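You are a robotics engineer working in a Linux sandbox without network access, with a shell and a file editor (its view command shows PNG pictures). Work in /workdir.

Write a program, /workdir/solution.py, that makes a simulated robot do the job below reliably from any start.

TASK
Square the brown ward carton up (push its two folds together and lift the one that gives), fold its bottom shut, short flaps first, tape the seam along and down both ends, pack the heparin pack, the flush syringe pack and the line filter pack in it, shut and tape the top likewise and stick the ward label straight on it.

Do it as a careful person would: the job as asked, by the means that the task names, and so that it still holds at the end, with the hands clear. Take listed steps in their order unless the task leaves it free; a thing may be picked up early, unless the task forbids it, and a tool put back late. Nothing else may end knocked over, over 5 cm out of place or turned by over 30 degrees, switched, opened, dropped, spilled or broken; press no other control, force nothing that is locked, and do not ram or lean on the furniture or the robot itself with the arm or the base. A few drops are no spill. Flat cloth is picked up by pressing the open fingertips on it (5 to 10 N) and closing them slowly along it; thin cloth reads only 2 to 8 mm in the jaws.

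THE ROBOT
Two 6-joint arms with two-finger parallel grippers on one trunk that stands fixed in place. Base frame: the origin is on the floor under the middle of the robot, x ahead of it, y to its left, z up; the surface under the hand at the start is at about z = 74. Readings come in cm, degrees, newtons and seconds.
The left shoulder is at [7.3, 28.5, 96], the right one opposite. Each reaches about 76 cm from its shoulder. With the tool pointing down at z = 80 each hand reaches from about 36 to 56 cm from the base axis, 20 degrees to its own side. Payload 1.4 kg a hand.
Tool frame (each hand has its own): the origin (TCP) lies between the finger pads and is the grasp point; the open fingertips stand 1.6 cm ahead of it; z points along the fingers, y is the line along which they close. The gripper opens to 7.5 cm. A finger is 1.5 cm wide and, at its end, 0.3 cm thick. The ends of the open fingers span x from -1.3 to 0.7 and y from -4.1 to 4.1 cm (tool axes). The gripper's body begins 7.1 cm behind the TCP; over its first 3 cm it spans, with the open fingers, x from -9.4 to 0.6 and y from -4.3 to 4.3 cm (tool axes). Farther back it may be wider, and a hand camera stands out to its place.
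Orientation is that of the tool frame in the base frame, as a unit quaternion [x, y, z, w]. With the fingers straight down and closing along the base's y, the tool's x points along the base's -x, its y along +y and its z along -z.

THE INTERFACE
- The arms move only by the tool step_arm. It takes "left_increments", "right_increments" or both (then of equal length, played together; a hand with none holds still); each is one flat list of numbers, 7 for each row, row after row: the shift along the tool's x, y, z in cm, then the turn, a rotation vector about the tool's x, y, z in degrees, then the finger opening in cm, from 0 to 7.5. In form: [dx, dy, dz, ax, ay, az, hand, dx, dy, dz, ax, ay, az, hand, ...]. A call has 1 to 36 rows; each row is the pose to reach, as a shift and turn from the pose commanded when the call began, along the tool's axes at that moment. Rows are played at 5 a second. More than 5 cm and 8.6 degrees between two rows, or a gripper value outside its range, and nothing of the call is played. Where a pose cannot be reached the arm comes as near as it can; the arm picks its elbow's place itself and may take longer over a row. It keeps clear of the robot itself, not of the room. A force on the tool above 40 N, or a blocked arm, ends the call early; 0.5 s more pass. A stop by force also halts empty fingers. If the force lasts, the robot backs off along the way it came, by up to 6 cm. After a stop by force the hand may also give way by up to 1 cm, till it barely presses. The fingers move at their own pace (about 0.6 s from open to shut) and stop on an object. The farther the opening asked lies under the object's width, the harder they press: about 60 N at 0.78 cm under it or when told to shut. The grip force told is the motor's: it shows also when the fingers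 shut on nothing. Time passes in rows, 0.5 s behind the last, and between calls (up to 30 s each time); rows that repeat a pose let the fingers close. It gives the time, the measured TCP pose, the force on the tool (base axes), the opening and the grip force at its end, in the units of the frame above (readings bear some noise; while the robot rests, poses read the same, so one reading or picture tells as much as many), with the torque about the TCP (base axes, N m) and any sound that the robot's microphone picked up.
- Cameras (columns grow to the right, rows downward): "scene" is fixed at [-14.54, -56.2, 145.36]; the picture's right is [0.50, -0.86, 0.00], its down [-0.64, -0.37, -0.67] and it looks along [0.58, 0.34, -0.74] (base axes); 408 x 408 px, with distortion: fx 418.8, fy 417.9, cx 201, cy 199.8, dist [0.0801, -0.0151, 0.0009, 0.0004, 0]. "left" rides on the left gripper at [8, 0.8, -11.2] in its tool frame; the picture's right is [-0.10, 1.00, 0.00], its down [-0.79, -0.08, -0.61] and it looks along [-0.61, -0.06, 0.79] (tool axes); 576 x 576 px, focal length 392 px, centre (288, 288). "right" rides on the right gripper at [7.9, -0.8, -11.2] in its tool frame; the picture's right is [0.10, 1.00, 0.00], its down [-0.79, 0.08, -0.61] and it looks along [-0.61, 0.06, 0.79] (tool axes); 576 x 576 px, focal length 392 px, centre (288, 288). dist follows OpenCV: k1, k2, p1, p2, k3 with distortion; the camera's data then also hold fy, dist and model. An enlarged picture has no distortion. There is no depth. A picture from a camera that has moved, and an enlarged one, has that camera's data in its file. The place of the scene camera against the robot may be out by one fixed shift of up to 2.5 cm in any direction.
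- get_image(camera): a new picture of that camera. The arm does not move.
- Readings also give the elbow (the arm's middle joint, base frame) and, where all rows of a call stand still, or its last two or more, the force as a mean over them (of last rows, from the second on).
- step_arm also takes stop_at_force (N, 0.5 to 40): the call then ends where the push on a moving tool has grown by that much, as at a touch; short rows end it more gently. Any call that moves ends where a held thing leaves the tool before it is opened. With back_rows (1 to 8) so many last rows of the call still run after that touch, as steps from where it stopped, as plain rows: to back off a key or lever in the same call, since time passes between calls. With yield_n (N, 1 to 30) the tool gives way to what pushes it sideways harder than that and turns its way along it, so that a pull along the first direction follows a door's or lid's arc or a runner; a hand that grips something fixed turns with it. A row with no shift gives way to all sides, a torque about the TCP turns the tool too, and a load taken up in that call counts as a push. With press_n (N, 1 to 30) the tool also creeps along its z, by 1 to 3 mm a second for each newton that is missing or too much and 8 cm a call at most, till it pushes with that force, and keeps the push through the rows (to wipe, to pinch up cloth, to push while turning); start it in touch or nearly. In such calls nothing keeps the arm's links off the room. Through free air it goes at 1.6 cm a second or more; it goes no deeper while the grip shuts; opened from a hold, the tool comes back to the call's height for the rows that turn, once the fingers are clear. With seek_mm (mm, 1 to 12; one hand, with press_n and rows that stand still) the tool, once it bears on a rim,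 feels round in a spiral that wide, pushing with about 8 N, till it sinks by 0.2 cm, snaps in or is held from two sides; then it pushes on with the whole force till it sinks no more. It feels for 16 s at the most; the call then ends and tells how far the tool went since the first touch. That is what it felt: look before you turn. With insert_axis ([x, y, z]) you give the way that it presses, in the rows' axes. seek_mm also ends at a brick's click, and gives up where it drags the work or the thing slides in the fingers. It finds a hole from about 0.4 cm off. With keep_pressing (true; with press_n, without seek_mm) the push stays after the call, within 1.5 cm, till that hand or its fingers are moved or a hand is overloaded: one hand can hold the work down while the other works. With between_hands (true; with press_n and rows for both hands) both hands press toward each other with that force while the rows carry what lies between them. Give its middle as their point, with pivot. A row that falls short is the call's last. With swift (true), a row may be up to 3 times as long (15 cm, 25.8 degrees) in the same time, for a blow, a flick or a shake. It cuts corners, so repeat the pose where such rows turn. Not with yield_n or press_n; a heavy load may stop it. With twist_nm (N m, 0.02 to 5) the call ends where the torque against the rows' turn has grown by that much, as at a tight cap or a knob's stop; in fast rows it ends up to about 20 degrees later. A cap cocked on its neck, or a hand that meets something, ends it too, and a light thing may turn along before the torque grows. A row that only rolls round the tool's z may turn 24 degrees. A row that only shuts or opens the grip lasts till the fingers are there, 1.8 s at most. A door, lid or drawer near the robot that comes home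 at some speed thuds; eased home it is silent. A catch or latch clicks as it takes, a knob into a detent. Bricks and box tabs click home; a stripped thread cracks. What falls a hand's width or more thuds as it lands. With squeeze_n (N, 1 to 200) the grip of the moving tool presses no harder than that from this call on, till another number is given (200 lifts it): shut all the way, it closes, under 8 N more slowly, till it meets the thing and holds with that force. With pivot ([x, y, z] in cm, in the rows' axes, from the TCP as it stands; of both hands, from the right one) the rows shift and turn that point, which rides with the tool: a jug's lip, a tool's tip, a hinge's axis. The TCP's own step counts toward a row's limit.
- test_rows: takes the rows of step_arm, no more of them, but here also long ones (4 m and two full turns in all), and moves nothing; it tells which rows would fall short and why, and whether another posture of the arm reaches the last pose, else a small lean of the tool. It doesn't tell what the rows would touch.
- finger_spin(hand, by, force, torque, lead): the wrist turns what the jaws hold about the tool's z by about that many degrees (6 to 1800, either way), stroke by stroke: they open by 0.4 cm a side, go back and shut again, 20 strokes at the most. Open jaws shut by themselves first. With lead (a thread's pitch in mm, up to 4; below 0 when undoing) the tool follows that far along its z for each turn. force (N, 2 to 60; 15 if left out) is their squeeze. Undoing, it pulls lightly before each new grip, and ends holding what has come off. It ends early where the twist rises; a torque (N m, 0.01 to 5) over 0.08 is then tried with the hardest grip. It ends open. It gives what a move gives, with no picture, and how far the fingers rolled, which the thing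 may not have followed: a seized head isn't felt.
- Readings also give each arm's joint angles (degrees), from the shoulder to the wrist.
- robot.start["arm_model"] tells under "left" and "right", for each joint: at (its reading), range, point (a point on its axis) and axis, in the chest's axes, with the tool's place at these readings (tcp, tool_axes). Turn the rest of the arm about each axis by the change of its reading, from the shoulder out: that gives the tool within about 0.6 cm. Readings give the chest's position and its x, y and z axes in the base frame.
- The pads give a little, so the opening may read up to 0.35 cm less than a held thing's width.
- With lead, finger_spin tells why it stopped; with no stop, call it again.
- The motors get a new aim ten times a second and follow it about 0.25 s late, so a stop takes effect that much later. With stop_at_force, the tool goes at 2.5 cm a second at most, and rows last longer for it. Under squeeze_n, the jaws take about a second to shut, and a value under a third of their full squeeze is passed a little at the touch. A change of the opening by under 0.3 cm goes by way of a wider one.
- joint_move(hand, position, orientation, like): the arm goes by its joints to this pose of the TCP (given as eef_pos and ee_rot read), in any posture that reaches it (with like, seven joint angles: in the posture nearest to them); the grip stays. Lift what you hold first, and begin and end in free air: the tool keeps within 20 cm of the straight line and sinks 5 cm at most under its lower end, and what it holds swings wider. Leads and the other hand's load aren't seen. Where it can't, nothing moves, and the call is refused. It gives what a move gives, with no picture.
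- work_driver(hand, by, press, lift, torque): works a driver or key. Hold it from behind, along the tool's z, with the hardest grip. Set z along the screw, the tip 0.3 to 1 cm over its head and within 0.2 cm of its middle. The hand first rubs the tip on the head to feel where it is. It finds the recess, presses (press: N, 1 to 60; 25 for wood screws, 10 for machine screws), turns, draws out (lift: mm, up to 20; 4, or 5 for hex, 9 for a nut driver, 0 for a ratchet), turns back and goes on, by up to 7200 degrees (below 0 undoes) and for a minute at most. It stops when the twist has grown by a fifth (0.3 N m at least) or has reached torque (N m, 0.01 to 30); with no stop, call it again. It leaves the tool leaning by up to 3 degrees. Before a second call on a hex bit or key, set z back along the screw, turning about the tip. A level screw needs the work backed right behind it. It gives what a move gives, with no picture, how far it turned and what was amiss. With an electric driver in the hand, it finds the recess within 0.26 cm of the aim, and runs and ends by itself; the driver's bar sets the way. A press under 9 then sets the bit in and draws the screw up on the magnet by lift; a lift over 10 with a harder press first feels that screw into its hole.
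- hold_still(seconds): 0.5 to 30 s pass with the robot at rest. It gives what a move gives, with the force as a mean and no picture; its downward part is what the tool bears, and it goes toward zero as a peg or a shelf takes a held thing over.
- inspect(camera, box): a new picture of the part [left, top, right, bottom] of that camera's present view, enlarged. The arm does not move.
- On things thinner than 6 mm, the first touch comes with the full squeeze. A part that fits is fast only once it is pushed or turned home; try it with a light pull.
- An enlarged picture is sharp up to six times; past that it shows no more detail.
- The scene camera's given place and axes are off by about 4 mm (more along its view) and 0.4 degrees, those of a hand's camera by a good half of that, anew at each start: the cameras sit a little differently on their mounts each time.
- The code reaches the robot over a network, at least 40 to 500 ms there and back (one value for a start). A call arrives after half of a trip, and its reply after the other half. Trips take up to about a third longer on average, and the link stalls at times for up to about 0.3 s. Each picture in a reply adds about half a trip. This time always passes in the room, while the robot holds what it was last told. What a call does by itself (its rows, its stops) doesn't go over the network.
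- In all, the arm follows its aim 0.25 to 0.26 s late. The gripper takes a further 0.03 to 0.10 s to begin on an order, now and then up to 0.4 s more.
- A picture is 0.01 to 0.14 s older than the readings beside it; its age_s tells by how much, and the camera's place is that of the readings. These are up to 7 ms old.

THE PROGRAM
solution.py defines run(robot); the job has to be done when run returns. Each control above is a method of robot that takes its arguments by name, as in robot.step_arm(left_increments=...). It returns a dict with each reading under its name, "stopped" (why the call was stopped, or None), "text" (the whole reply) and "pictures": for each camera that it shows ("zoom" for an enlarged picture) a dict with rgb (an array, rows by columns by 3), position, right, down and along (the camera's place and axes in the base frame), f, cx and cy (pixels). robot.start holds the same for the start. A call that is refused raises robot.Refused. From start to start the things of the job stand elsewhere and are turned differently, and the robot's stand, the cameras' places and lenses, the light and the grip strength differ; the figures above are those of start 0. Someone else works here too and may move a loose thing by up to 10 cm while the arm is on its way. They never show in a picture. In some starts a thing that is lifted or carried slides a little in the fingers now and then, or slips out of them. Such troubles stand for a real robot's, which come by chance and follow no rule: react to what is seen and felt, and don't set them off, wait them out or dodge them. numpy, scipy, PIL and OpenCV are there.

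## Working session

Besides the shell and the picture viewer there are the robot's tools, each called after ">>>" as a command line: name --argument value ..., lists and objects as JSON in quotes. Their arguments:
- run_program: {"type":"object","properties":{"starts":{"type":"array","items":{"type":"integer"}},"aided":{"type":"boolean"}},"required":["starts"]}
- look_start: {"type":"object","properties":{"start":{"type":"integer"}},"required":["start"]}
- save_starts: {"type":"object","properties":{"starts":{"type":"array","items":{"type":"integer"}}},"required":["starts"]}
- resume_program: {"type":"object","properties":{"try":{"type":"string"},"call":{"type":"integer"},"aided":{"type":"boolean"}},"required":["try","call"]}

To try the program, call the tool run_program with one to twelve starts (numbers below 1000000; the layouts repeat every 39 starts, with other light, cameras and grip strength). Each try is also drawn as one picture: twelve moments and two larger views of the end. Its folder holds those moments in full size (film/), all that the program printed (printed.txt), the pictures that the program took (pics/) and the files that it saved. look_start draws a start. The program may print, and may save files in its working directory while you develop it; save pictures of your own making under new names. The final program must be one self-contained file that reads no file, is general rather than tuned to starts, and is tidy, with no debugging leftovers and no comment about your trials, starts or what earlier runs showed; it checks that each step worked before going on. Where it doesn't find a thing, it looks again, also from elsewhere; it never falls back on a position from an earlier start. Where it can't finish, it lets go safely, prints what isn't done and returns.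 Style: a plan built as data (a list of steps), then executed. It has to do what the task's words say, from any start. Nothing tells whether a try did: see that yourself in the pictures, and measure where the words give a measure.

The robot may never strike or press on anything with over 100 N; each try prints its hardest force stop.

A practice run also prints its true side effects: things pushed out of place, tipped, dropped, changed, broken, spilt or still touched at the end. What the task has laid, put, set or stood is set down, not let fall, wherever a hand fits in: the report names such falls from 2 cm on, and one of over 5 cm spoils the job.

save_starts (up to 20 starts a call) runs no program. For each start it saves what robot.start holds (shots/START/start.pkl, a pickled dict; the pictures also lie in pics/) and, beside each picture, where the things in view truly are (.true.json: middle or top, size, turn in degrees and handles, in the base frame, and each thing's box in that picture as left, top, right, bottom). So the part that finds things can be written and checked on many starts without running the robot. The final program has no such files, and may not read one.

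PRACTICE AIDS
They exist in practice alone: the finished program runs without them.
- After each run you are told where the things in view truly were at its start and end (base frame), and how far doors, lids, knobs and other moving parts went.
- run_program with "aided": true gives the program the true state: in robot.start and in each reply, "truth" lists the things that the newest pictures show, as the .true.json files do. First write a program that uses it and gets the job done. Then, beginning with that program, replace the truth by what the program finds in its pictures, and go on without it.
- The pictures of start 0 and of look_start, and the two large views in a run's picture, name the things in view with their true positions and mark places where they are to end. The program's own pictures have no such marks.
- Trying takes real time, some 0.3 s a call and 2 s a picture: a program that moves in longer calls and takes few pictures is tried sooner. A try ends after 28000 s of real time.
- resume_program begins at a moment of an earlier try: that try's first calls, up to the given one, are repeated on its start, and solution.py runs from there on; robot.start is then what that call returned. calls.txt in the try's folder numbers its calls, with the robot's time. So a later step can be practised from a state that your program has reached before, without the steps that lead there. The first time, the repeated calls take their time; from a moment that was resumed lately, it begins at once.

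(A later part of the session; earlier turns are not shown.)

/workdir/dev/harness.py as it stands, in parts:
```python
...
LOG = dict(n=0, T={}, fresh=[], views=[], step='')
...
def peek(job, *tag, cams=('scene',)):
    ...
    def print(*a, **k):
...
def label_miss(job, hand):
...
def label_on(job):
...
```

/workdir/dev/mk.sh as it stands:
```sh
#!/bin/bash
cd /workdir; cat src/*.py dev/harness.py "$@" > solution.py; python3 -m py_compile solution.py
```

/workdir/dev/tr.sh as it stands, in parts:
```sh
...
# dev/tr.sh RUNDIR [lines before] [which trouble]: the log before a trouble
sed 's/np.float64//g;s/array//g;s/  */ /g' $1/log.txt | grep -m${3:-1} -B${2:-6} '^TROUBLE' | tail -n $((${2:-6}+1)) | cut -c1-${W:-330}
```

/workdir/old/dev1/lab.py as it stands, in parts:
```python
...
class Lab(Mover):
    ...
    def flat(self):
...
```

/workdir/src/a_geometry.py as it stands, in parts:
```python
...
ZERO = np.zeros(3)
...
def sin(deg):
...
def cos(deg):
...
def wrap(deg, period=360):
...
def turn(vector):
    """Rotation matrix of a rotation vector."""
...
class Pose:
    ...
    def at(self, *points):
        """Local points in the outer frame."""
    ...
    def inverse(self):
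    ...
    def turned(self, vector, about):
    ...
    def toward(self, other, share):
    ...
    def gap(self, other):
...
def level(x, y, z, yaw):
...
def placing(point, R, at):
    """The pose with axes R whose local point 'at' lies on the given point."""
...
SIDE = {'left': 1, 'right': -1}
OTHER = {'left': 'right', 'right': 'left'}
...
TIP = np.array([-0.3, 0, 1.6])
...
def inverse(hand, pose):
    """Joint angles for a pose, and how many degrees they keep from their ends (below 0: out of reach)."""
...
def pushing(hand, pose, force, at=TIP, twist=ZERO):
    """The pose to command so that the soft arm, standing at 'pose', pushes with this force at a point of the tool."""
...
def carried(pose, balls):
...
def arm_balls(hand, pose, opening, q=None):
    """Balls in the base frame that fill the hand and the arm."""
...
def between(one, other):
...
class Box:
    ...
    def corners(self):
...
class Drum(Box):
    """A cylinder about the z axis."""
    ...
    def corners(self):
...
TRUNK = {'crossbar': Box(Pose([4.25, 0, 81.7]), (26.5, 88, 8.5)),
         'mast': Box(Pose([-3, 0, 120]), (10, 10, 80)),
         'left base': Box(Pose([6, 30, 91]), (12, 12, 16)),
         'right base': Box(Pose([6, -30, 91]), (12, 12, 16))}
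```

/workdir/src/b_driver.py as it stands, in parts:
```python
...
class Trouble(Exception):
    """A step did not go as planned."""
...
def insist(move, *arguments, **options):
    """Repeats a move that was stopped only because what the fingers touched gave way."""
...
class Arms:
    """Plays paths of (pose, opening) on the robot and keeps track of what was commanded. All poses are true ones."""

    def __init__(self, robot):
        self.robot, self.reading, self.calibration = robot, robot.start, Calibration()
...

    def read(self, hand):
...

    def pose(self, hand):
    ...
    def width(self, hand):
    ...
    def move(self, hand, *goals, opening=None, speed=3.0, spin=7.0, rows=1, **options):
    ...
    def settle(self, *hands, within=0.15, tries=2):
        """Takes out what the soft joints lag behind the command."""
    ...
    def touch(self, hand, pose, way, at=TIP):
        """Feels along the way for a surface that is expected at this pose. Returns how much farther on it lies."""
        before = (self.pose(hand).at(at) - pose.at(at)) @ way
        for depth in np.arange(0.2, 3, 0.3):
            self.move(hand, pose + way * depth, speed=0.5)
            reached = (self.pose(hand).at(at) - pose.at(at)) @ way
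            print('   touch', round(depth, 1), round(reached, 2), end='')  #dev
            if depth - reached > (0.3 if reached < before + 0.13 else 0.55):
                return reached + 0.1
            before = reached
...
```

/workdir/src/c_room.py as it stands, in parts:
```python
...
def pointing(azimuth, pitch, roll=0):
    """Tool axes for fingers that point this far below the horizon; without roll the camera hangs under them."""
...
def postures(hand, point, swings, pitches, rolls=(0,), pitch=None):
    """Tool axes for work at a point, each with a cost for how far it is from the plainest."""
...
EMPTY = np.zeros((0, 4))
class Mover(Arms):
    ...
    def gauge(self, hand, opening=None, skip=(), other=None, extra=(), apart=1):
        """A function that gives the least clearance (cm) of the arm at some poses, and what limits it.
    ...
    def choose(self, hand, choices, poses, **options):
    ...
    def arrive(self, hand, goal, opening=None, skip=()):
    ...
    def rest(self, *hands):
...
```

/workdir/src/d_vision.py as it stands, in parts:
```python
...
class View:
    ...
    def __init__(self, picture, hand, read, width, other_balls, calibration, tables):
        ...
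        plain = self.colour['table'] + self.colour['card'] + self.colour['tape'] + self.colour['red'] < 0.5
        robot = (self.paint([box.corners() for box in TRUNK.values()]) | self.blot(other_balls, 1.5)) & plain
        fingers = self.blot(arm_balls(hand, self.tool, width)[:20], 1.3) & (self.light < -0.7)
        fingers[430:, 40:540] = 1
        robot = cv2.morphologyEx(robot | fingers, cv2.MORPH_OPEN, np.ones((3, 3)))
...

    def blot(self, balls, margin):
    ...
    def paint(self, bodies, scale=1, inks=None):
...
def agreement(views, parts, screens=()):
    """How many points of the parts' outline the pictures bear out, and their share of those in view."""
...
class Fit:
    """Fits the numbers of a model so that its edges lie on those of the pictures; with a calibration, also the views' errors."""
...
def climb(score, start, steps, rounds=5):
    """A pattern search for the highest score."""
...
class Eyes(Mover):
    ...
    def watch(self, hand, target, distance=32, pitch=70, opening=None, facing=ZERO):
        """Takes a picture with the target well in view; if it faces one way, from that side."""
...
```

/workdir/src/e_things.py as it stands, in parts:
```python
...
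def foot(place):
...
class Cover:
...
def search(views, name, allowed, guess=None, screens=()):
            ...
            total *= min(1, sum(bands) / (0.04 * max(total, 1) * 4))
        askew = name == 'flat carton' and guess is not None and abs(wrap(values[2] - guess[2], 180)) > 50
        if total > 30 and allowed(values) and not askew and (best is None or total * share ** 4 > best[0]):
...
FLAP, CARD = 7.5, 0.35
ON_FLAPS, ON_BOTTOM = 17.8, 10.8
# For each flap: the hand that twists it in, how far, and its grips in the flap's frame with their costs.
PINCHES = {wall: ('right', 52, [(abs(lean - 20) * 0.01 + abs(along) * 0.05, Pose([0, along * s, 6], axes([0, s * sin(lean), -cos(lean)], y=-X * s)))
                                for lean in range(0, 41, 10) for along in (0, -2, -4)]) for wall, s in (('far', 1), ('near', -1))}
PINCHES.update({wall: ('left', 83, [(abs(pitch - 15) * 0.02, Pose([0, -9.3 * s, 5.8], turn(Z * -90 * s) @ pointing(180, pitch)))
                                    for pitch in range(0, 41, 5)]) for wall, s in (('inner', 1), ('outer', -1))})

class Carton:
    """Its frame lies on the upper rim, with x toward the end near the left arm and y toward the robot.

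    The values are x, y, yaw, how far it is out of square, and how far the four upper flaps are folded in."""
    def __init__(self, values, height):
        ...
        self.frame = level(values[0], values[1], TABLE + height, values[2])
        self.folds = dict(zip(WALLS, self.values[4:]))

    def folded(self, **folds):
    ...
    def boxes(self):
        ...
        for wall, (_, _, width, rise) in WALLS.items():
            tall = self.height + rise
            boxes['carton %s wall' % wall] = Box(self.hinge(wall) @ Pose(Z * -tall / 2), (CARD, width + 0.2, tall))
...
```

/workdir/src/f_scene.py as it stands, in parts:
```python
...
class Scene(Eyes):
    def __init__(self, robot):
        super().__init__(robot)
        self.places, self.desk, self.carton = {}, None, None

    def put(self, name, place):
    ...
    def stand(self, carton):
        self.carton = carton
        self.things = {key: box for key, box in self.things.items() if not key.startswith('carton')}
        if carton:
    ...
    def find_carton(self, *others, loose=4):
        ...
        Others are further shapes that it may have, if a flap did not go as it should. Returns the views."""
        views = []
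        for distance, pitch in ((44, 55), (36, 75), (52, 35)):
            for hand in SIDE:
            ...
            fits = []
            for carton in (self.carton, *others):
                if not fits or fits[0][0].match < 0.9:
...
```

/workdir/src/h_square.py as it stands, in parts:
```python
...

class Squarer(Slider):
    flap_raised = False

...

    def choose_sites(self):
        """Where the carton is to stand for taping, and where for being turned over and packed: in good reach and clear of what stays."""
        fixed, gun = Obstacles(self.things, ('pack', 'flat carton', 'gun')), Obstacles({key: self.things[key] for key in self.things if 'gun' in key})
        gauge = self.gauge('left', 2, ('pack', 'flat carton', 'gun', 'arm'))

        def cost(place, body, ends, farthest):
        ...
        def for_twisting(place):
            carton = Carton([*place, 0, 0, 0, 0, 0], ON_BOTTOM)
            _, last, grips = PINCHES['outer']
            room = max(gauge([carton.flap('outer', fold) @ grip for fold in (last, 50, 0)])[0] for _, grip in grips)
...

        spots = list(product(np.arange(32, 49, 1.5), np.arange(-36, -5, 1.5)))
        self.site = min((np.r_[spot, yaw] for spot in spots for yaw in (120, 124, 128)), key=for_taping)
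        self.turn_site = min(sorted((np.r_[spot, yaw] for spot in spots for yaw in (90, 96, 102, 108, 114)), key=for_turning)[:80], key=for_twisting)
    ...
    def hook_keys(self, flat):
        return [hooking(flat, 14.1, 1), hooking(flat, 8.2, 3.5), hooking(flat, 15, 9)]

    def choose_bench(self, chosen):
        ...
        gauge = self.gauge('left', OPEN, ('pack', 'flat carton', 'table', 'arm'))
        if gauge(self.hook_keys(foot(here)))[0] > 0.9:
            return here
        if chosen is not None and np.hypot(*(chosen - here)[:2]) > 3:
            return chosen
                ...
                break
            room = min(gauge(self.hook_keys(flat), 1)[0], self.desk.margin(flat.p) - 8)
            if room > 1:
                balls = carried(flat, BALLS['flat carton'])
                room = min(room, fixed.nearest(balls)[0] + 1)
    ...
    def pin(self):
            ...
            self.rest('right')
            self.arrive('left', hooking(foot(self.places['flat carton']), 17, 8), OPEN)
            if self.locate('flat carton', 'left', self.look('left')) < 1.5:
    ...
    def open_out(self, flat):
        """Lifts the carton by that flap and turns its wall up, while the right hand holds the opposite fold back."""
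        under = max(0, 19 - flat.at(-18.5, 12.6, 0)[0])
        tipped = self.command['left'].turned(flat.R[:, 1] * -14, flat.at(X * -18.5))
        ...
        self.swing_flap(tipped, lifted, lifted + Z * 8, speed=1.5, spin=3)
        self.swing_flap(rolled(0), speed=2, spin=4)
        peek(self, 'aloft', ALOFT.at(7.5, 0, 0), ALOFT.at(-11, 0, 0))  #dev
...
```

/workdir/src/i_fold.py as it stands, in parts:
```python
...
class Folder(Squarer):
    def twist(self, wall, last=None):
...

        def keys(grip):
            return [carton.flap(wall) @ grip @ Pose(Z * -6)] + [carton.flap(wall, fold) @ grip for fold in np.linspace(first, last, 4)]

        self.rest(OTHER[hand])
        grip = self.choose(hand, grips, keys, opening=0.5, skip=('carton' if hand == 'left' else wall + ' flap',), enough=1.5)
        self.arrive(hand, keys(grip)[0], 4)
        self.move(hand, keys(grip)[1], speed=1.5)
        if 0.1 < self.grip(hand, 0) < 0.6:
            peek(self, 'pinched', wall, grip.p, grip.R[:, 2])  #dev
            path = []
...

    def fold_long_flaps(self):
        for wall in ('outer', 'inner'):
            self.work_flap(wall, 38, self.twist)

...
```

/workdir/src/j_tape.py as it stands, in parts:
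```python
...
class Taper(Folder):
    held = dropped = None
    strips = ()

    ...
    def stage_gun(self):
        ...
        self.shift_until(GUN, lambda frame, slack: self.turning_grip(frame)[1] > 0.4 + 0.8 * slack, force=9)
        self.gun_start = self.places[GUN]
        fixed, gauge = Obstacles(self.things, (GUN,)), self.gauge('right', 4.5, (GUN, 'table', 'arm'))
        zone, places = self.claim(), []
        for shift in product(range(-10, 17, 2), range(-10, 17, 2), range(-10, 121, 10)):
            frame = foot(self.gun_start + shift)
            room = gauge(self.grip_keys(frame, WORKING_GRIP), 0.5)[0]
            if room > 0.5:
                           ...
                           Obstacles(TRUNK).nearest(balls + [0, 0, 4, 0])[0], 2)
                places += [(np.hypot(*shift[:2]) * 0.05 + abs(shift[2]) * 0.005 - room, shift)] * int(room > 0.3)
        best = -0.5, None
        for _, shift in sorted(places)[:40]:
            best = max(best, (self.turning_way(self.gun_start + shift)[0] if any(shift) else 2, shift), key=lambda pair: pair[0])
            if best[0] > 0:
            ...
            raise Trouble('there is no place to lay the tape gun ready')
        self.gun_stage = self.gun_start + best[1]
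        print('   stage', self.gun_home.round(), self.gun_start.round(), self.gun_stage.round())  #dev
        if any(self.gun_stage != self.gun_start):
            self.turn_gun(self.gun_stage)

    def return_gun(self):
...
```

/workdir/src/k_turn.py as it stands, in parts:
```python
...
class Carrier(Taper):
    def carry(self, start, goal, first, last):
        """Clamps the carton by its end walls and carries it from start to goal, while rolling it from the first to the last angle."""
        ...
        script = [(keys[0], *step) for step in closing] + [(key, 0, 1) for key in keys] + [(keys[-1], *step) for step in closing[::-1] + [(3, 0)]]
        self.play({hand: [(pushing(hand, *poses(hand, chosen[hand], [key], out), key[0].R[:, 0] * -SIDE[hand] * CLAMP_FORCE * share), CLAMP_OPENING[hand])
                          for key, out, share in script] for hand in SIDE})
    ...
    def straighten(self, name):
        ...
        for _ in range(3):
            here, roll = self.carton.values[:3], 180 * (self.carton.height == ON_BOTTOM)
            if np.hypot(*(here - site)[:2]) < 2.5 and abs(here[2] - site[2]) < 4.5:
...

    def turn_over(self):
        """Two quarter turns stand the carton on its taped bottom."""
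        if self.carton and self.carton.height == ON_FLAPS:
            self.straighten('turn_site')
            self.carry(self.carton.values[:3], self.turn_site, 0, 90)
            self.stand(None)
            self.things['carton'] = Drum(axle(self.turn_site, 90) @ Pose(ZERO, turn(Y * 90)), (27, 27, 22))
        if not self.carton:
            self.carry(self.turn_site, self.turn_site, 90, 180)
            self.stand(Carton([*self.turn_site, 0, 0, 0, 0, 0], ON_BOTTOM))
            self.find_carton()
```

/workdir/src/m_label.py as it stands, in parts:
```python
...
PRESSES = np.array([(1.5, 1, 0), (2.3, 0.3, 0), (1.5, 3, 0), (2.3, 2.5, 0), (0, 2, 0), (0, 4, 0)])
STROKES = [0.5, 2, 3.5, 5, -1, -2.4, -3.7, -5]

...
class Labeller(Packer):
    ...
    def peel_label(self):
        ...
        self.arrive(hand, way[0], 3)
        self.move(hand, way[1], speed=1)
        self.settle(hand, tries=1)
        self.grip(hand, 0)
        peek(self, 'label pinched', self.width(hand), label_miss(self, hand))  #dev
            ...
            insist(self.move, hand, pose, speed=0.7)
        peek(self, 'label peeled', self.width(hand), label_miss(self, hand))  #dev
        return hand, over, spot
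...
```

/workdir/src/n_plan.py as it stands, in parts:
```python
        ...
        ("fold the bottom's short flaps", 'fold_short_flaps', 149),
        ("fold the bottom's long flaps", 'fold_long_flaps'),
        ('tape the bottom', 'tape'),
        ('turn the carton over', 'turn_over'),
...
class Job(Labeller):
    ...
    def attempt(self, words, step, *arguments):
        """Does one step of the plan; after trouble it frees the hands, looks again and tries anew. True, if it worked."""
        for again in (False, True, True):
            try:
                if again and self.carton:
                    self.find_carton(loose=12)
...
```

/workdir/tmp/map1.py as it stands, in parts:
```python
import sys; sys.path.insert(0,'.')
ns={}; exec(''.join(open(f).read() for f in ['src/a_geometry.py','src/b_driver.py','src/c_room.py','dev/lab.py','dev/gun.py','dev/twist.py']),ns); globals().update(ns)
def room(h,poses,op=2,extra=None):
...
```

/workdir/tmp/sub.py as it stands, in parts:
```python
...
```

View /workdir/tmp/m.png

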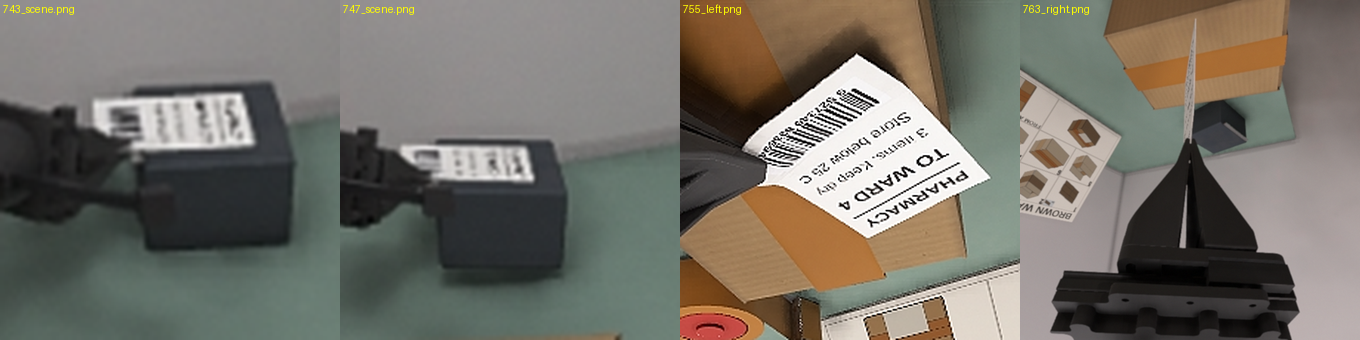

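```bash
cd /workdir; cat > tmp/e1.py <<'E'
from sub import *
# ---- vision
sub('src/d_vision.py','''        robot = (self.paint([box.corners() for box in TRUNK.values()]) | self.blot(other_balls, 1.5)) & plain
        fingers = self.blot(arm_balls(hand, self.tool, width)[:20], 1.3) & (self.light < -0.7)
''','''        robot = (self.paint([box.corners() for box in TRUNK.values()]) | self.blot(other_balls[-10:], 1.5)) & plain
        robot |= self.blot(other_balls[:-10], 1.5) & plain & (self.light < -0.15)
        fingers = self.blot(arm_balls(hand, self.tool, width)[:20], 1.3) & (self.light < -0.7)
''')
sub('src/e_things.py',"askew = name == 'flat carton' and guess is not None and abs(wrap(values[2] - guess[2], 180)) > 50",
 "askew = name in ('flat carton', 'ward label') and guess is not None and abs(wrap(values[2] - guess[2], period)) > 50")
# ---- the carton on its side
sub('src/e_things.py','ON_FLAPS, ON_BOTTOM = 17.8, 10.8\n','''ON_FLAPS, ON_SIDE, ON_BOTTOM = 17.8, 7.7, 10.8  # the height of the rim that is worked on, as the carton is rolled over
ROLLS = {ON_FLAPS: 0, ON_SIDE: 90, ON_BOTTOM: 180}
''')
sub('src/e_things.py','''        self.folds = dict(zip(WALLS, self.values[4:]))
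''','''        if height == ON_SIDE:
            self.frame = self.frame @ Pose(Y * 5.2, turn(X * -90))
        self.folds = dict(zip(WALLS, self.values[4:]))
''')
sub('src/e_things.py','tall = self.height + rise','tall = max(self.height, ON_BOTTOM) + rise')
between('src/e_things.py',"PINCHES.update(","\n\nclass Carton",'''PINCHES.update({wall: ('left', 79, [(abs(pitch - 10) * 0.02 + (along - 9.3) * 0.2 + (5.8 - up) * 0.15,
                                     Pose([0, -along * s, up], turn(Z * -90 * s) @ pointing(180, pitch)))
                                    for pitch in range(0, 31, 5) for along in (9.3, 9.8) for up in (5.8, 5)]) for wall, s in (('inner', 1), ('outer', -1))})
''')
sub('src/f_scene.py','''        views = []
        for distance, pitch in ((44, 55)''','''        views, self.other_shapes = [], self.other_shapes + others
        for distance, pitch in ((44, 55)''')
sub('src/f_scene.py','for carton in (self.carton, *others):','for carton in (self.carton, *self.other_shapes):')
sub('src/f_scene.py','''        self.carton = carton
''','''        self.carton, self.other_shapes = carton, ()
''')
sub('src/f_scene.py','''        self.places, self.desk, self.carton = {}, None, None
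''','''        self.places, self.desk, self.carton, self.other_shapes = {}, None, None, ()
''')
sub('src/k_turn.py','def carry(self, start, goal, first, last):','def carry(self, start, goal, first, last, force=CLAMP_FORCE):')
sub('src/k_turn.py','* -SIDE[hand] * CLAMP_FORCE * share','* -SIDE[hand] * force * share')
sub('src/k_turn.py','self.carton.values[:3], 180 * (self.carton.height == ON_BOTTOM)','self.carton.values[:3], ROLLS[self.carton.height]')
between('src/k_turn.py','    def turn_over(self):',None,'''    def turn_over(self):
        """Two quarter turns stand the carton on its taped bottom. One that does not take is repeated with a firmer clamp."""
        force = CLAMP_FORCE
        while self.carton.height != ON_BOTTOM:
            if force > 2 * CLAMP_FORCE:
                raise Trouble('the carton does not turn between the hands')
            self.straighten('turn_site')
            before, roll = self.carton, ROLLS[self.carton.height]
            self.carry(before.values[:3], self.turn_site, roll, roll + 90, force)
            self.stand(Carton([*self.turn_site, 0, 0, 0, 0, 0], ON_BOTTOM if roll else ON_SIDE))
            self.things['carton as it may be'] = Drum(axle(self.turn_site, 90) @ Pose(ZERO, turn(Y * 90)), (25, 25, 22))
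            self.find_carton(before)
            force += 3 * (self.carton.height == before.height)
''')
# ---- touch
sub('src/b_driver.py','''        before = (self.pose(hand).at(at) - pose.at(at)) @ way
''','''        before, idle = (self.pose(hand).at(at) - pose.at(at)) @ way, None
''')
sub('src/b_driver.py','''            print('   touch', round(depth, 1), round(reached, 2), end='')  #dev
            if depth - reached > (0.3 if reached < before + 0.13 else 0.55):
''','''            push = -np.dot(self.reading[hand + '_ft_force'], way)
            idle = push if idle is None else idle
            print('   touch', round(depth, 1), round(reached, 2), round(push), end='')  #dev
            if depth - reached > (0.3 if reached < before + 0.13 else 0.55) or push > idle + 18:
''')
sub('src/b_driver.py','''    """Plays paths of (pose, opening) on the robot and keeps track of what was commanded. All poses are true ones."""
''','''    """Plays paths of (pose, opening) on the robot and keeps track of what was commanded. All poses are true ones."""
    setbacks = 0  # how often the present step has gone wrong
''')
# ---- squaring
sub('src/h_square.py','''class Squarer(Slider):
''','''def lifting(flat, pinch):
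    """The left hand's way up with the flap: it tips the flat carton, draws it from under the robot's crossbar and raises it."""
    tipped = pinch.turned(flat.R[:, 1] * -14, flat.at(X * -18.5))
    drawn = tipped + flat.R[:, 0] * np.clip((19 - flat.at(-18.5, 12.6, 0)[0]) / cos(flat.yaw), 0, 12)
    return [tipped, drawn, (drawn + Z * 7).toward(rolled(0), 0.1)]


def twisting(carton, wall, last, grip):
    """A hand's way onto a flap, and round its hinge with it."""
    return [carton.flap(wall) @ grip @ Pose(Z * -6)] + [carton.flap(wall, fold) @ grip for fold in np.linspace(carton.folds[wall], last, 5)]


def in_twist_way(carton, wall):
    """What of the carton a hand has to mind while it twists this flap."""
    if PINCHES[wall][0] == 'left':
        return {'other flap': carton.boxes()['carton %s flap' % ('inner' if wall == 'outer' else 'outer')]}
    return {name[7:]: box for name, box in carton.boxes().items() if wall + ' flap' not in name}


class Squarer(Slider):
''')
sub('src/h_square.py','''    def choose_sites(self):
''','''    def twist_room(self, carton, wall):
        hand, last, grips = PINCHES[wall]
        return self.best(hand, grips, partial(twisting, carton, wall, last), opening=0.5, skip=('pack', 'carton', 'gun', 'arm'),
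                         extra=in_twist_way(carton, wall), enough=1.5)[2]

    def choose_sites(self):
''')
sub('src/h_square.py','''        gauge = self.gauge('left', 2, ('pack', 'flat carton', 'gun', 'arm'))
''','')
between('src/h_square.py',"            carton = Carton([*place, 0, 0, 0, 0, 0], ON_BOTTOM)\n","\n        spots = list(",'''            return for_turning(place) + max(0, 1.4 - self.twist_room(Carton([*place, 0, 0, 0, 0, 0], ON_BOTTOM), 'outer')) * 3
''')
sub('src/h_square.py','hooking(flat, 8.2, 3.5), hooking(flat, 15, 9)]','hooking(flat, 8.2, 3.5), hooking(flat, 16, 7), hooking(flat, 16.5, 8.5)]')
sub('src/h_square.py',"hooking(foot(self.places['flat carton']), 17, 8)","hooking(foot(self.places['flat carton']), 16.5, 8.5)")
sub('src/h_square.py','''        if gauge(self.hook_keys(foot(here)))[0] > 0.9:
            return here
''','''
        def hand_room(flat, floor):
            room = gauge(self.hook_keys(flat), floor)[0]
            return min(room, gauge(lifting(flat, hooking(flat, 8.2, 3.5) @ Pose(Y * -3.6)))[0] + 1) if room > floor else room

        least = 1 + 0.3 * self.setbacks
        if hand_room(foot(here), least) > least:
            return here
''')
sub('src/h_square.py','''            room = min(gauge(self.hook_keys(flat), 1)[0], self.desk.margin(flat.p) - 8)
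            if room > 1:
''','''            room = min(hand_room(flat, least + 0.1), self.desk.margin(flat.p) - 8)
            if room > least + 0.1:
''')
between('src/h_square.py',"        under = max(0, 19","        self.swing_flap(rolled(0), speed","        self.swing_flap(*lifting(flat, self.command['left']), speed=1.5, spin=3)\n")
# ---- twisting
between('src/i_fold.py',"\n        def keys(grip):","        if 0.1 < self.grip",'''        self.rest(OTHER[hand])
        keys = partial(twisting, carton, wall, last)
        grip = self.choose(hand, grips, keys, opening=0.5, skip=('carton',), extra=in_twist_way(carton, wall), enough=1.5)
        self.arrive(hand, keys(grip)[0], 4)
        self.move(hand, keys(grip)[1], speed=1.5)
''')
sub('src/i_fold.py','''    def fold_long_flaps(self):
        for wall in ('outer', 'inner'):
''','''    def fold_long_flaps(self, site):
        for wall in ('outer', 'inner'):
            if self.carton.folds[wall] < 37 and self.twist_room(self.carton, wall) < 0.4 + self.setbacks:
                self.straighten(site)
''')
sub('src/i_fold.py','self.work_flap(wall, 38, self.twist)','self.work_flap(wall, 37, self.twist)')
sub('src/n_plan.py','''long flaps", 'fold_long_flaps'),
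        ('tape the bottom\'''','''long flaps", 'fold_long_flaps', 'site'),
        ('tape the bottom\'''')
sub('src/n_plan.py','''long flaps", 'fold_long_flaps'),''','''long flaps", 'fold_long_flaps', 'turn_site'),''')
sub('src/n_plan.py','''        for again in (False, True, True):
            try:
                if again and self.carton:''','''        for self.setbacks in range(3):
            try:
                if self.setbacks and self.carton:''')
# ---- gun
sub('src/j_tape.py','    held = dropped = None\n','    held = dropped = gun_start = None\n')
sub('src/j_tape.py','''        self.gun_start = self.places[GUN]
''','''        here = self.places[GUN]
        self.gun_start = here if self.gun_start is None else self.gun_start
''')
sub('src/j_tape.py','''            frame = foot(self.gun_start + shift)
''','''            place = self.gun_start + shift
            frame = foot(place)
''')
sub('src/j_tape.py','''                places += [(np.hypot(*shift[:2]) * 0.05 + abs(shift[2]) * 0.005 - room, shift)] * int(room > 0.3)''',
'''                places += [(np.hypot(*(place - here)[:2]) * 0.05 + abs(shift[2]) * 0.005 - room, tuple(place))] * int(room > 0.3)''')
sub('src/j_tape.py','''        for _, shift in sorted(places)[:40]:
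            best = max(best, (self.turning_way(self.gun_start + shift)[0] if any(shift) else 2, shift), key=lambda pair: pair[0])''',
'''        for _, place in sorted(places)[:40]:
            best = max(best, (self.turning_way(place)[0] if any(place != here) else 2, place), key=lambda pair: pair[0])''')
sub('src/j_tape.py','self.gun_stage = self.gun_start + best[1]','self.gun_stage = np.array(best[1])')
sub('src/j_tape.py','if any(self.gun_stage != self.gun_start):','if any(self.gun_stage != here):')
sub('src/j_tape.py','''< 0.2:
                self.turn_gun(self.gun_stage)''','''< 0.2:
                self.stage_gun()''')
E
PYTHONPATH=tmp python3 tmp/e1.py; cat dev/fake.py; sed -n 1,16p src/a_geometry.py
```

```text
def FULL(T): return all(k in T for k in ('left wall','back wall','red tape gun','carton leaflet'))
Fake.test_rows=lambda s,**k:(setattr(s,'tests',getattr(s,'tests',0)+1),{'text':''})[1]
class Dry(Job):
    def survey(s):
        T=s.truth; a=np.array(T['left wall']['centre']); k=np.array(T['back wall']['centre'])
        s.put('flat carton',[*((a*15+k*22)/37)[:2],bearing(a-k)])
        for n in list(SHAPES)[1:]: t=T[{'tape gun':'red tape gun'}.get(n,n)]; s.put(n,[*t['centre'][:2],t['yaw']])
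        D=s.desk=object.__new__(Desk); lf=T['carton leaflet']; D.yaw=-45 if lf['yaw']+90<-20 else 0; D.frame=level(0,0,TABLE,D.yaw)
        c=D.frame.local(s.middle('flat carton')); D.front,D.back,D.left=c[0]-20,c[0]+52,max(D.frame.local(s.middle(n))[1] for n in s.places)+11
        D.boxes={'left wall':Box(D.frame@Pose([0,D.left+21,50]),(400,40,100)),'back wall':Box(D.frame@Pose([D.back+21,0,50]),(40,400,100)),
                 'leaflet':Box(level(*lf['centre'][:2],TABLE,lf['yaw']+90)@Pose(X*-9.65,turn(Y*20))@Pose([8,0,10]),(16,43,37))}
        D.border=D.frame.local(carried(foot(s.places['tape gun']),BALLS['tape gun'])[:,:3])[:,1].min()-7
        s.things.update({**D.boxes,'other work':Box(D.frame@Pose([60,D.border-30,0]),(200,60,18))})
        s.rest('right','left'); s.gun_home=s.places[GUN]
    def look(s,*h): return [None]
    def locate(s,name,hand,views=()):
        if not views: s.watch(hand,s.middle(name),34)
        return 0
    def refine(s,*a): return True
    def swing_flap(s,*g,**o): s.move('left',*g,**o)
    def find_carton(s,*a,**k):
        for h in SIDE: s.watch(h,s.carton.frame.at(0,0,-1),44,55)
    def touch(s,hand,pose,way,at=TIP): s.move(hand,pose+way*.2); return 0
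    def grip(s,hand,opening,squeeze=200):
        Job.grip(s,hand,opening,squeeze); f=traceback.extract_stack()[-2].name
        w=sys._getframe(1).f_locals.get('width')
        if f=='take' and not opening: s.robot.floor=w; s.reading['right_gripper_width']=w
        elif hand=='right': s.robot.floor=0
        return {'pinch_flap':.25,'twist':.3,'take':sys._getframe(1).f_locals.get('width')}.get(f,opening)
    def check_gun(s): s.watch('left', s.carton.frame.at(0, 0, 7), 42, 35); return True
    def roll(s,way):
        for x,z,t,*f in way: s.move('right',s.upright(x,z,t),speed=1,spin=5)
        return ['rip']
    def tape_lies(s):
        s.find_carton(); s.watch('left', s.carton.frame.at(9, 0, -2), 28, facing=s.carton.frame.R[:, 0]); return True
    def carton_stays(s): s.watch('left', s.carton.frame.at(0, 0, -1), 44, 55); return True
    def lies_packed(s,*a,**k): return True
    def holds(s,*a): return True
    def see_label(s,hand,goal,tilt=0): s.watch(hand,s.carton.frame.at(goal.p),30,60); return goal
    def nudge_flap(s,*a): Job.nudge_flap(s,*a); return True
INK=dict(table=(112,135,118),card=(170,125,80),tape=(190,120,40),red=(185,55,50),white=(215,208,200),dark=(35,38,42),pack=(215,208,200),green=(40,140,90),blue=(50,90,180))
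def render(f,hand):
    s=SIDE[hand]; C=f.P[hand]@Pose([8,.8*s,-11.2],axes(unit([-.61,-.06*s,.79]),x=unit([-.10*s,1,0])))
    v=object.__new__(View); v.eye=C; v.focal=392.; v.centre=np.array([288.,288]); W=f.world; D=W.desk
    im=np.zeros((576,576,3),np.uint8); im[:]=(60,45,35)
    def draw(b,ink):
        o=v.outline(b.corners())
        if o is not None: cv2.fillConvexPoly(im,np.int32(np.clip(o,-2e4,2e4)*16),ink,cv2.LINE_AA,4)
    draw(Box(D.frame@Pose([(D.front+D.back)/2,D.left-80,-.05]),(D.back-D.front,160,.1)),INK['table'])
    for b in D.boxes.values(): draw(b,INK['white']) if b is not D.boxes['leaflet'] else draw(Box(b.pose@Pose([-8,0,4]),(.1,42,28)),INK['white'])
    J=f.job; places=J.places if J.desk and len(J.places)>=1 and 'other work' in J.things and LOG['step']!='survey' else W.places; parts=[]
    for n,p in places.items():
        parts+=[(q,0) for q in parts_of(n,p)]
        if n in PACKS: z=PACKS[n][1]; parts.append(((PACKS[n][0],Box(foot(p)@Pose([0,1.5,z[2]]),(z[0],1.5,.02))),-6))
    if J.carton: parts+=[(q,0) for q in J.carton.parts()]
    if len(J.load['right'])>60: parts+=[(q,-30) for q in parts_of(GUN,f.P['right']@J.hold.inverse())]
    parts+=[(('dark',b),0) for b in TRUNK.values()]
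    for k,((c,b),bias) in enumerate(sorted(parts,key=lambda q:-np.linalg.norm(q[0][1].pose.p-C.p)-q[1]+3*q[0][1].pose.p[2]*(q[0][0]!='card'))): draw(b,tuple(int(x*(1-.06*(k%3))) for x in INK[c]))
    return dict(rgb=im,position=C.p,right=C.R[:,0],down=C.R[:,1],along=C.R[:,2],f=392.,cx=288.,cy=288.)
if '-r' in sys.argv:
    sys.argv.remove('-r'); Truthful=Dry
    class Dry(Job):
        touch=Truthful.touch; swing_flap=Truthful.swing_flap; grip=Truthful.grip; nudge_flap=Truthful.nudge_flap; holds=Truthful.holds; roll=Truthful.roll
    def get_image(f,camera):
        if not hasattr(f,'world'):
            f.world=Truthful(f); f.world.truth=f.job.truth; f.world.rest=lambda *a:0; f.world.survey()
        r=f.other(); r['pictures']={camera:render(f,camera)}; return r
    Fake.get_image=get_image
    _gi=get_image; SHOTS=[]
    def get_image(f,camera):
        r=_gi(f,camera); SHOTS.append(r['pictures'][camera]['rgb']); pickle.dump(SHOTS[-24:],open('tmp/shots.pkl','wb')); return r
    Fake.get_image=get_image
import re
from contextlib import suppress
from copy import copy
from functools import lru_cache, partial
from itertools import product

import cv2
import numpy as np
from scipy.linalg import block_diag
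from scipy.spatial.distance import cdist

# ---------------------------------------------------------------- geometry (cm, degrees, newtons)

X, Y, Z = np.eye(3)
ZERO = np.zeros(3)
TABLE = 74.0
```

```bash
cd /workdir; cat > tmp/e1.py <<'E'
from sub import *
f='src/m_label.py'
between(f,"        self.move(hand, way[1], speed=1)\n        self.settle(hand, tries=1)\n        self.grip(hand, 0)","        peek(self, 'label peeled'",'''        for back in np.outer((0, -0.7, -1.4), self.fed_label().R[:, 1]):
            insist(self.move, hand, way[1] + back, speed=1)
            self.settle(hand, tries=1)
            caught = self.grip(hand, 0) > 0.15
            peek(self, 'label pinched', self.width(hand), label_miss(self, hand))  #dev
            if not caught:
                break
            insist(self.grip, hand, 3)
        else:
            self.move(hand, way[0])
            raise Trouble("the fingers keep catching the feeder's lip")
        for pose in way[2:]:
            insist(self.move, hand, pose + back, speed=0.7)
''')
between(f,"    def see_label(",None,'''    def label_waits(self):
        """Whether the label is still to be seen on its feeder."""
        with suppress(Trouble):
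            return self.locate(LABEL, OTHER[self.label_way[0]]) >= 0
        return False

    def see_label(self, hand, guess, tilt=0):
        """Fits the carton, and the label whose pinched end is raised by this tilt, to a picture from this hand.

        Returns the label's place in the carton's frame, or None."""
        expected, height = np.r_[guess.p[:2], guess.yaw, self.carton.values], self.carton.height

        def paper(values):
            place = level(values[0], values[1], 0.25 + 5.7 * sin(tilt), values[2]) @ Pose(ZERO, turn(X * -tilt))
            return [('pale', Box(Carton(values[3:], height).frame @ place, PAPER.size))]

        def both(values):
            return paper(values) + Carton(values[3:], height).parts()

        for distance, pitch in ((30, 60), (40, 85), (24, 40)):
            views = self.watch(hand, self.carton.frame.at(guess.p), distance, pitch)
            cover = Cover(views, ['pale', 'card'])
            _, first = climb(lambda values: cover.sums(both(values)[::-1])[0], expected, (1, 1, 5, 1, 1, 3, 0, 0, 0, 0, 0), 3)
            fit = Fit(views, both, expected, (2, 2, 10, 3, 3, 8, 1, 0.5, 0.5, 0.5, 0.5), start=first)
            count, match = agreement(views, paper(fit.values))
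            print('   label seen', fit.values[:6], fit.doubt[:3], count, round(match, 2), label_on(self))  #dev
            if count >= 20 and match > 0.4:
                return level(*fit.values[:2], LID, fit.values[2])
        return None

    def lay_label(self, hand, grip, spot):
        """Trails the label onto the carton, corrects its place, and lets it go while the other hand presses it down."""
        goal = spot @ level(0, 0, 0, -SWERVE * grip[0])
        aim, self.load[hand] = goal @ level(0, 0, 0, -SWERVE * grip[0]), carried(on_label(*grip).inverse(), DROOPING)
        self.arrive(hand, self.laying(self.carton.frame @ aim, *grip)[0])
        self.load[hand] = EMPTY
        for last in (False, False, False, True):
            way = self.laying(self.carton.frame @ aim, *grip)
            insist(self.move, hand, *way[1:3], speed=0.7)
            self.settle(hand, tries=1)
            found = self.see_label(OTHER[hand], goal, 5)
            if not found and not self.setbacks:
                raise Trouble('the label did not come along to the carton')
            found = found or goal
            shift, angle = found.gap(goal)
            if last or shift < 1.3 and angle < 2.5:
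                break
            aim = found.toward(goal, 0.8) @ found.inverse() @ aim
            insist(self.move, hand, way[1], speed=1)
        spots, taken = self.pressing(hand, grip, aim, found)
        holder = self.hold_down(OTHER[hand], spots, -Z * 10, other=taken)
        peek(self, 'label held', label_on(self))  #dev
        insist(self.grip, hand, 1.2)
        insist(self.move, hand, way[3], speed=0.6)
        self.let_go(OTHER[hand], holder)
        peek(self, 'label left', label_on(self))  #dev
        self.label_place = found

    def wipe_label(self, frame):
        """The right hand's shut fingertips rub the label down in strokes across it, while the left ones keep the carton from sliding."""
        def strokes(R):
            across = frame.R[:, 0] * np.sign(frame.R[:, 0] @ R[:, 2]) * 3.1
            return [[placing(frame.at(Y * y) + across * end, R, TIP) for end in (1, -1)] for y in STROKES]

        def outermost(R):
            return [pose + Z * 0.5 for k in (3, -1) for pose in strokes(R)[k]]

        R = self.choose('right', postures('right', frame.p, range(-40, 41, 10), (30, 36, 41), (-90, 90), 36), outermost, opening=0, skip=('carton',), enough=2)
        self.arrive('right', strokes(R)[-1][0] + Z * 3, 0)
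        holder, taken = None, np.vstack([arm_balls('right', pose, 0) for pose in outermost(R)]) + [0, 0, 0, 2]
        with suppress(Trouble):
            holder = self.hold_down('left', [(9.5, y, LID) for y in (-5.5, 0, 5.5)], -Z * 18, other=taken)
        way = [pose for start, end in strokes(R) for pose in
               (start + Z, start, *[pushing('right', pose, -Z * 8) for pose in (start, end, end)], end + Z)]
        self.move('right', *way, way[-1] + Z * 6, speed=1.6)
        if holder:
            self.let_go('left', holder)
        self.rest('left')

    def stick_label(self):
        self.find_carton(loose=0)
        if not self.label_place:
            if not self.label_way or self.label_waits():
                self.label_way = self.peel_label()
            self.lay_label(*self.label_way)
        hand = self.label_way[0]
        self.rest(OTHER[hand], hand)
        self.label_place = self.see_label('right', self.label_place)
        if self.label_place:
            self.wipe_label(self.carton.frame @ self.label_place)
            self.label_place = self.see_label('right', self.label_place)
        if not self.label_place:
            self.grip(hand, 0)
            raise Trouble('the label has not stayed on the carton')
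        if abs(wrap(self.label_place.yaw - 90, 180)) > 8:
            raise Trouble('the label does not lie straight on the carton')
''')
sub(f,"STROKES = [","SWERVE = 0.04  # pinched askew, the label turns by this share of that angle as it bends, and again as it is pressed flat\nSTROKES = [")
E
PYTHONPATH=tmp python3 tmp/e1.py; dev/mk.sh dev/r1.py; cat tmp/env.py; cat > tmp/t5.py <<'E'
exec(open('/workdir/tmp/vis.py').read())
def job_for(v):
    j=object.__new__(Job); j.things={}; j.places=dict(v.rec['job'][0]); j.carton=Carton(*v.rec['job'][1]) if v.rec['job'][1] else None; j.calibration=v.cal; LOG['T']=v.T; LOG['fresh']=v.rec['fresh']; LOG['views']=[v.rec]; return j
ims=[]
for r,ns in (('093_start19',None),('093_start16',None),('093_start14',None),('093_start15',None),('093_start12',None),('093_start20',None)):
    V=load('runs/'+r,lambda d:d['step']=='stick_label' and d['T'].get('ward label',{}).get('centre',[99])[0]<55 and 84<d['T']['ward label']['centre'][2]<87.5 and d['T']['ward label']['tilt']>1)
    for v in V[:2]:
        j=job_for(v); j.watch=lambda *a:[v]; t=label_on(j); print(r,v.rec['n'],end=' ')
        b=Pose; 
        import io,contextlib
        o=io.StringIO()
        with contextlib.redirect_stdout(o): j.see_label(v.hand,level(0,np.sign(t[1][1])*2.8,LID,90),5)
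        print(o.getvalue().splitlines()[0])
V=load('runs/093_start13',lambda d:d['step']=='turn_over' and d['n']>357)
for k in (0,2,4):
    j=job_for(V[k]); LOG['views']=[V[k].rec,V[k+1].rec]
    for H in (ON_SIDE,ON_FLAPS,ON_BOTTOM): f=j.fit_carton(V[k:k+2],Carton([39,-19.5,90,0,0,0,0,0],H),4); print(H,f.doubt[:3])
V=load('runs/093_start20',lambda d:d['step']=='turn_over')
for vs,H0 in ((V[:2],ON_FLAPS),(V[-2:],ON_BOTTOM)):
    j=job_for(vs[0]); LOG['views']=[v.rec for v in vs]
    for H in (H0,ON_SIDE): j.fit_carton(vs,Carton(j.carton.values*([1]*8 if H==H0 else [1,1,1,0,0,0,0,0]),H),4)
E
OMP_NUM_THREADS=1 python3 tmp/t5.py 2>&1 | sed 's/np.float64//g;s/array//g;s/  */ /g' | cut -c1-200
```

```text
import sys,pickle,os
os.chdir('/workdir')
import glob as _g
exec(''.join(open(f).read() for f in sorted(_g.glob('src/*.py'))))
np.set_printoptions(precision=2, suppress=True, linewidth=190)
Traceback (most recent call last):
 File "/workdir/tmp/t5.py", line 8, in <module>
 j=job_for(v); j.watch=lambda *a:[v]; t=label_on(j); print(r,v.rec['n'],end=' ')
 File "/workdir/tmp/t5.py", line 3, in job_for
 j=object.__new__(Job); j.things={}; j.places=dict(v.rec['job'][0]); j.carton=Carton(*v.rec['job'][1]) if v.rec['job'][1] else None; j.calibration=v.cal; LOG['T']=v.T; LOG['fresh']=v.rec['fresh']; LOG
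 ^^^
NameError: name 'LOG' is not defined
```

```bash
cd /workdir; sed -i "1a exec(open('/workdir/dev/harness.py').read())" tmp/t5.py; OMP_NUM_THREADS=1 python3 tmp/t5.py 2>&1 | sed 's/np.float64//g;s/array//g;s/  */ /g' | cut -c1-200
```

```text
093_start19 703 label seen [ -0.5 -2.91 93.24 40.39 -23.03 122.08] [0.31 0.13 2.16] 37 0.95 ('true', ([ 0.9, -3.1, 1.3]), 92, 11, [85.0, 87.2], True)
093_start19 710 label seen [ 0. -2.8 90. 40.36 -23.12 122.68] [ 2. 2. 10.] 0 0.0 ('true', ([ 2.8, -3.2, 1.2]), 89, 10, [85.0, 87.0], True)
093_start16 714 label seen [ 0.16 -4.22 106.39 40.23 -22.49 122.76] [0.34 0.12 2.22] 37 0.73 ('true', ([ 0.9, -4.2, 1.2]), 112, 3, [85.0, 87.1], True)
093_start14 732 label seen [ -0.68 2.83 91.81 41.18 -23.33 123.27] [0.25 0.09 1.41] 34 0.77 ('true', ([0.2, 2.7, 1.3]), 92, 10, [84.9, 87.2], True)
093_start15 694 label seen [ -0.52 3.06 92.13 41.22 -24.31 123.13] [0.28 0.09 1.57] 29 0.71 ('true', ([-0.1, 2.9, 1.2]), 92, 9, [84.9, 87.0], True)
093_start12 848 label seen [ 0.1 2.83 83.38 40.03 -21.08 127.55] [0.12 0.09 1.22] 60 0.98 ('true', ([0.4, 3. , 0.9]), 84, 5, [85.0, 86.5], True)
093_start12 851 label seen [ 0.26 2.63 88.19 40.2 -21.35 127.76] [0.13 0.09 1.2 ] 58 0.98 ('true', ([0.5, 2.8, 1. ]), 89, 6, [85.0, 86.6], True)
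093_start20 707 label seen [ 1.05 2.51 91.85 41.18 -23.66 122.58] [0.18 0.11 1.72] 39 0.83 ('true', ([1.7, 2.4, 1.2]), 92, 9, [84.9, 87.0], True)
 carton [ 33.7 -19.7 92.2 -0. -0.9 -0. 0. -2.4] 197 0.92 ('miss', ([1. , 0.4, 0.9]), 'bbf=90 fbf=90 lbf=90 lw=88 rbf=90 rw=88')
7.7 [0.33 0.43 0.66]
 carton [ 30.2 -18. 101.7 -0.8 -2.6 2.9 2.3 0.4] 75 0.33 ('miss', ([-2.6, 2.1, 10.4]), 'bbf=90 fbf=90 lbf=90 lw=88 rbf=90 rw=88')
17.8 [0.34 0.3 0.77]
 carton [ 28.2 -19.7 92.2 -0.7 -0. 2. 2.8 -1.1] 95 0.38 ('miss', ([-4.6, 0.3, 0.9]), 'bbf=90 fbf=90 lbf=90 lw=88 rbf=90 rw=88')
10.8 [0.43 0.4 0.77]
 carton [ 33.4 -19.6 92.1 -0.7 0. 0. 0.9 -0.5] 212 0.86 ('miss', ([0.7, 0.4, 0.8]), 'fbf=90 lw=88 rw=88')
7.7 [0.34 0.37 0.67]
 carton [ 23.9 -17.2 93.2 5. 2. 0. 1.7 1.3] 56 0.33 ('miss', ([-8.8, 2.9, 1.9]), 'fbf=90 lw=88 rw=88')
17.8 [0.36 0.33 0.83]
 carton [ 28.5 -19.7 91.9 8.4 0.8 0. -0.7 -0.6] 102 0.39 ('miss', ([-4.3, 0.4, 0.6]), 'fbf=90 lw=88 rw=88')
10.8 [0.4 0.38 0.78]
 carton [ 33.8 -19.8 92.3 1.2 -0.4 0.4 -0.3 -1.7] 196 0.94 ('miss', ([1. , 0.2, 1. ]), 'bbf=90 fbf=90 lw=88 rbf=90 rw=88')
7.7 [0.33 0.35 0.63]
 carton [ 30.9 -19.5 92. 0.1 0.3 0. 1.9 -0.3] 75 0.26 ('miss', ([-1.8, 0.5, 0.7]), 'bbf=90 fbf=90 lw=88 rbf=90 rw=88')
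17.8 [0.37 0.33 0.88]
 carton [ 29. -18.2 89.3 3.8 -1.1 0.6 -9. 1.8] 81 0.39 ('miss', ([-3.8, 1.9, -2. ]), 'bbf=90 fbf=90 lw=88 rbf=90 rw=88')
10.8 [0.4 0.42 0.87]
 carton [ 40.9 -26.8 109.4 -2.6 86.7 87.6 90. 90.7] 254 0.92 ('miss', ([0.4, 0.5, 1.3]), 'bbf=90 fbf=90 lbf=90 lw=87 rbf=90 rw=88')
 carton [ 46.8 -26.9 109.3 -0. -0.1 0. 0.4 0.9] 85 0.45 ('miss', ([6.3, 0.4, 1.3]), 'bbf=90 fbf=90 lbf=90 lw=87 rbf=90 rw=88')
 carton [ 41.5 -26.5 107.8 2. 0.3 -1. 2.4 1.1] 215 0.98 ('miss', ([0.4, 0.7, 0.9]), 'bbf=90 fbf=90 lbf=90 lw=87 rbf=90 rw=87')
 carton [ 46.9 -25.8 108.9 -2.1 -6.2 0. 1.3 -1.2] 118 0.54 ('miss', ([5.9, 1.4, 2. ]), 'bbf=90 fbf=90 lbf=90 lw=87 rbf=90 rw=87')
```

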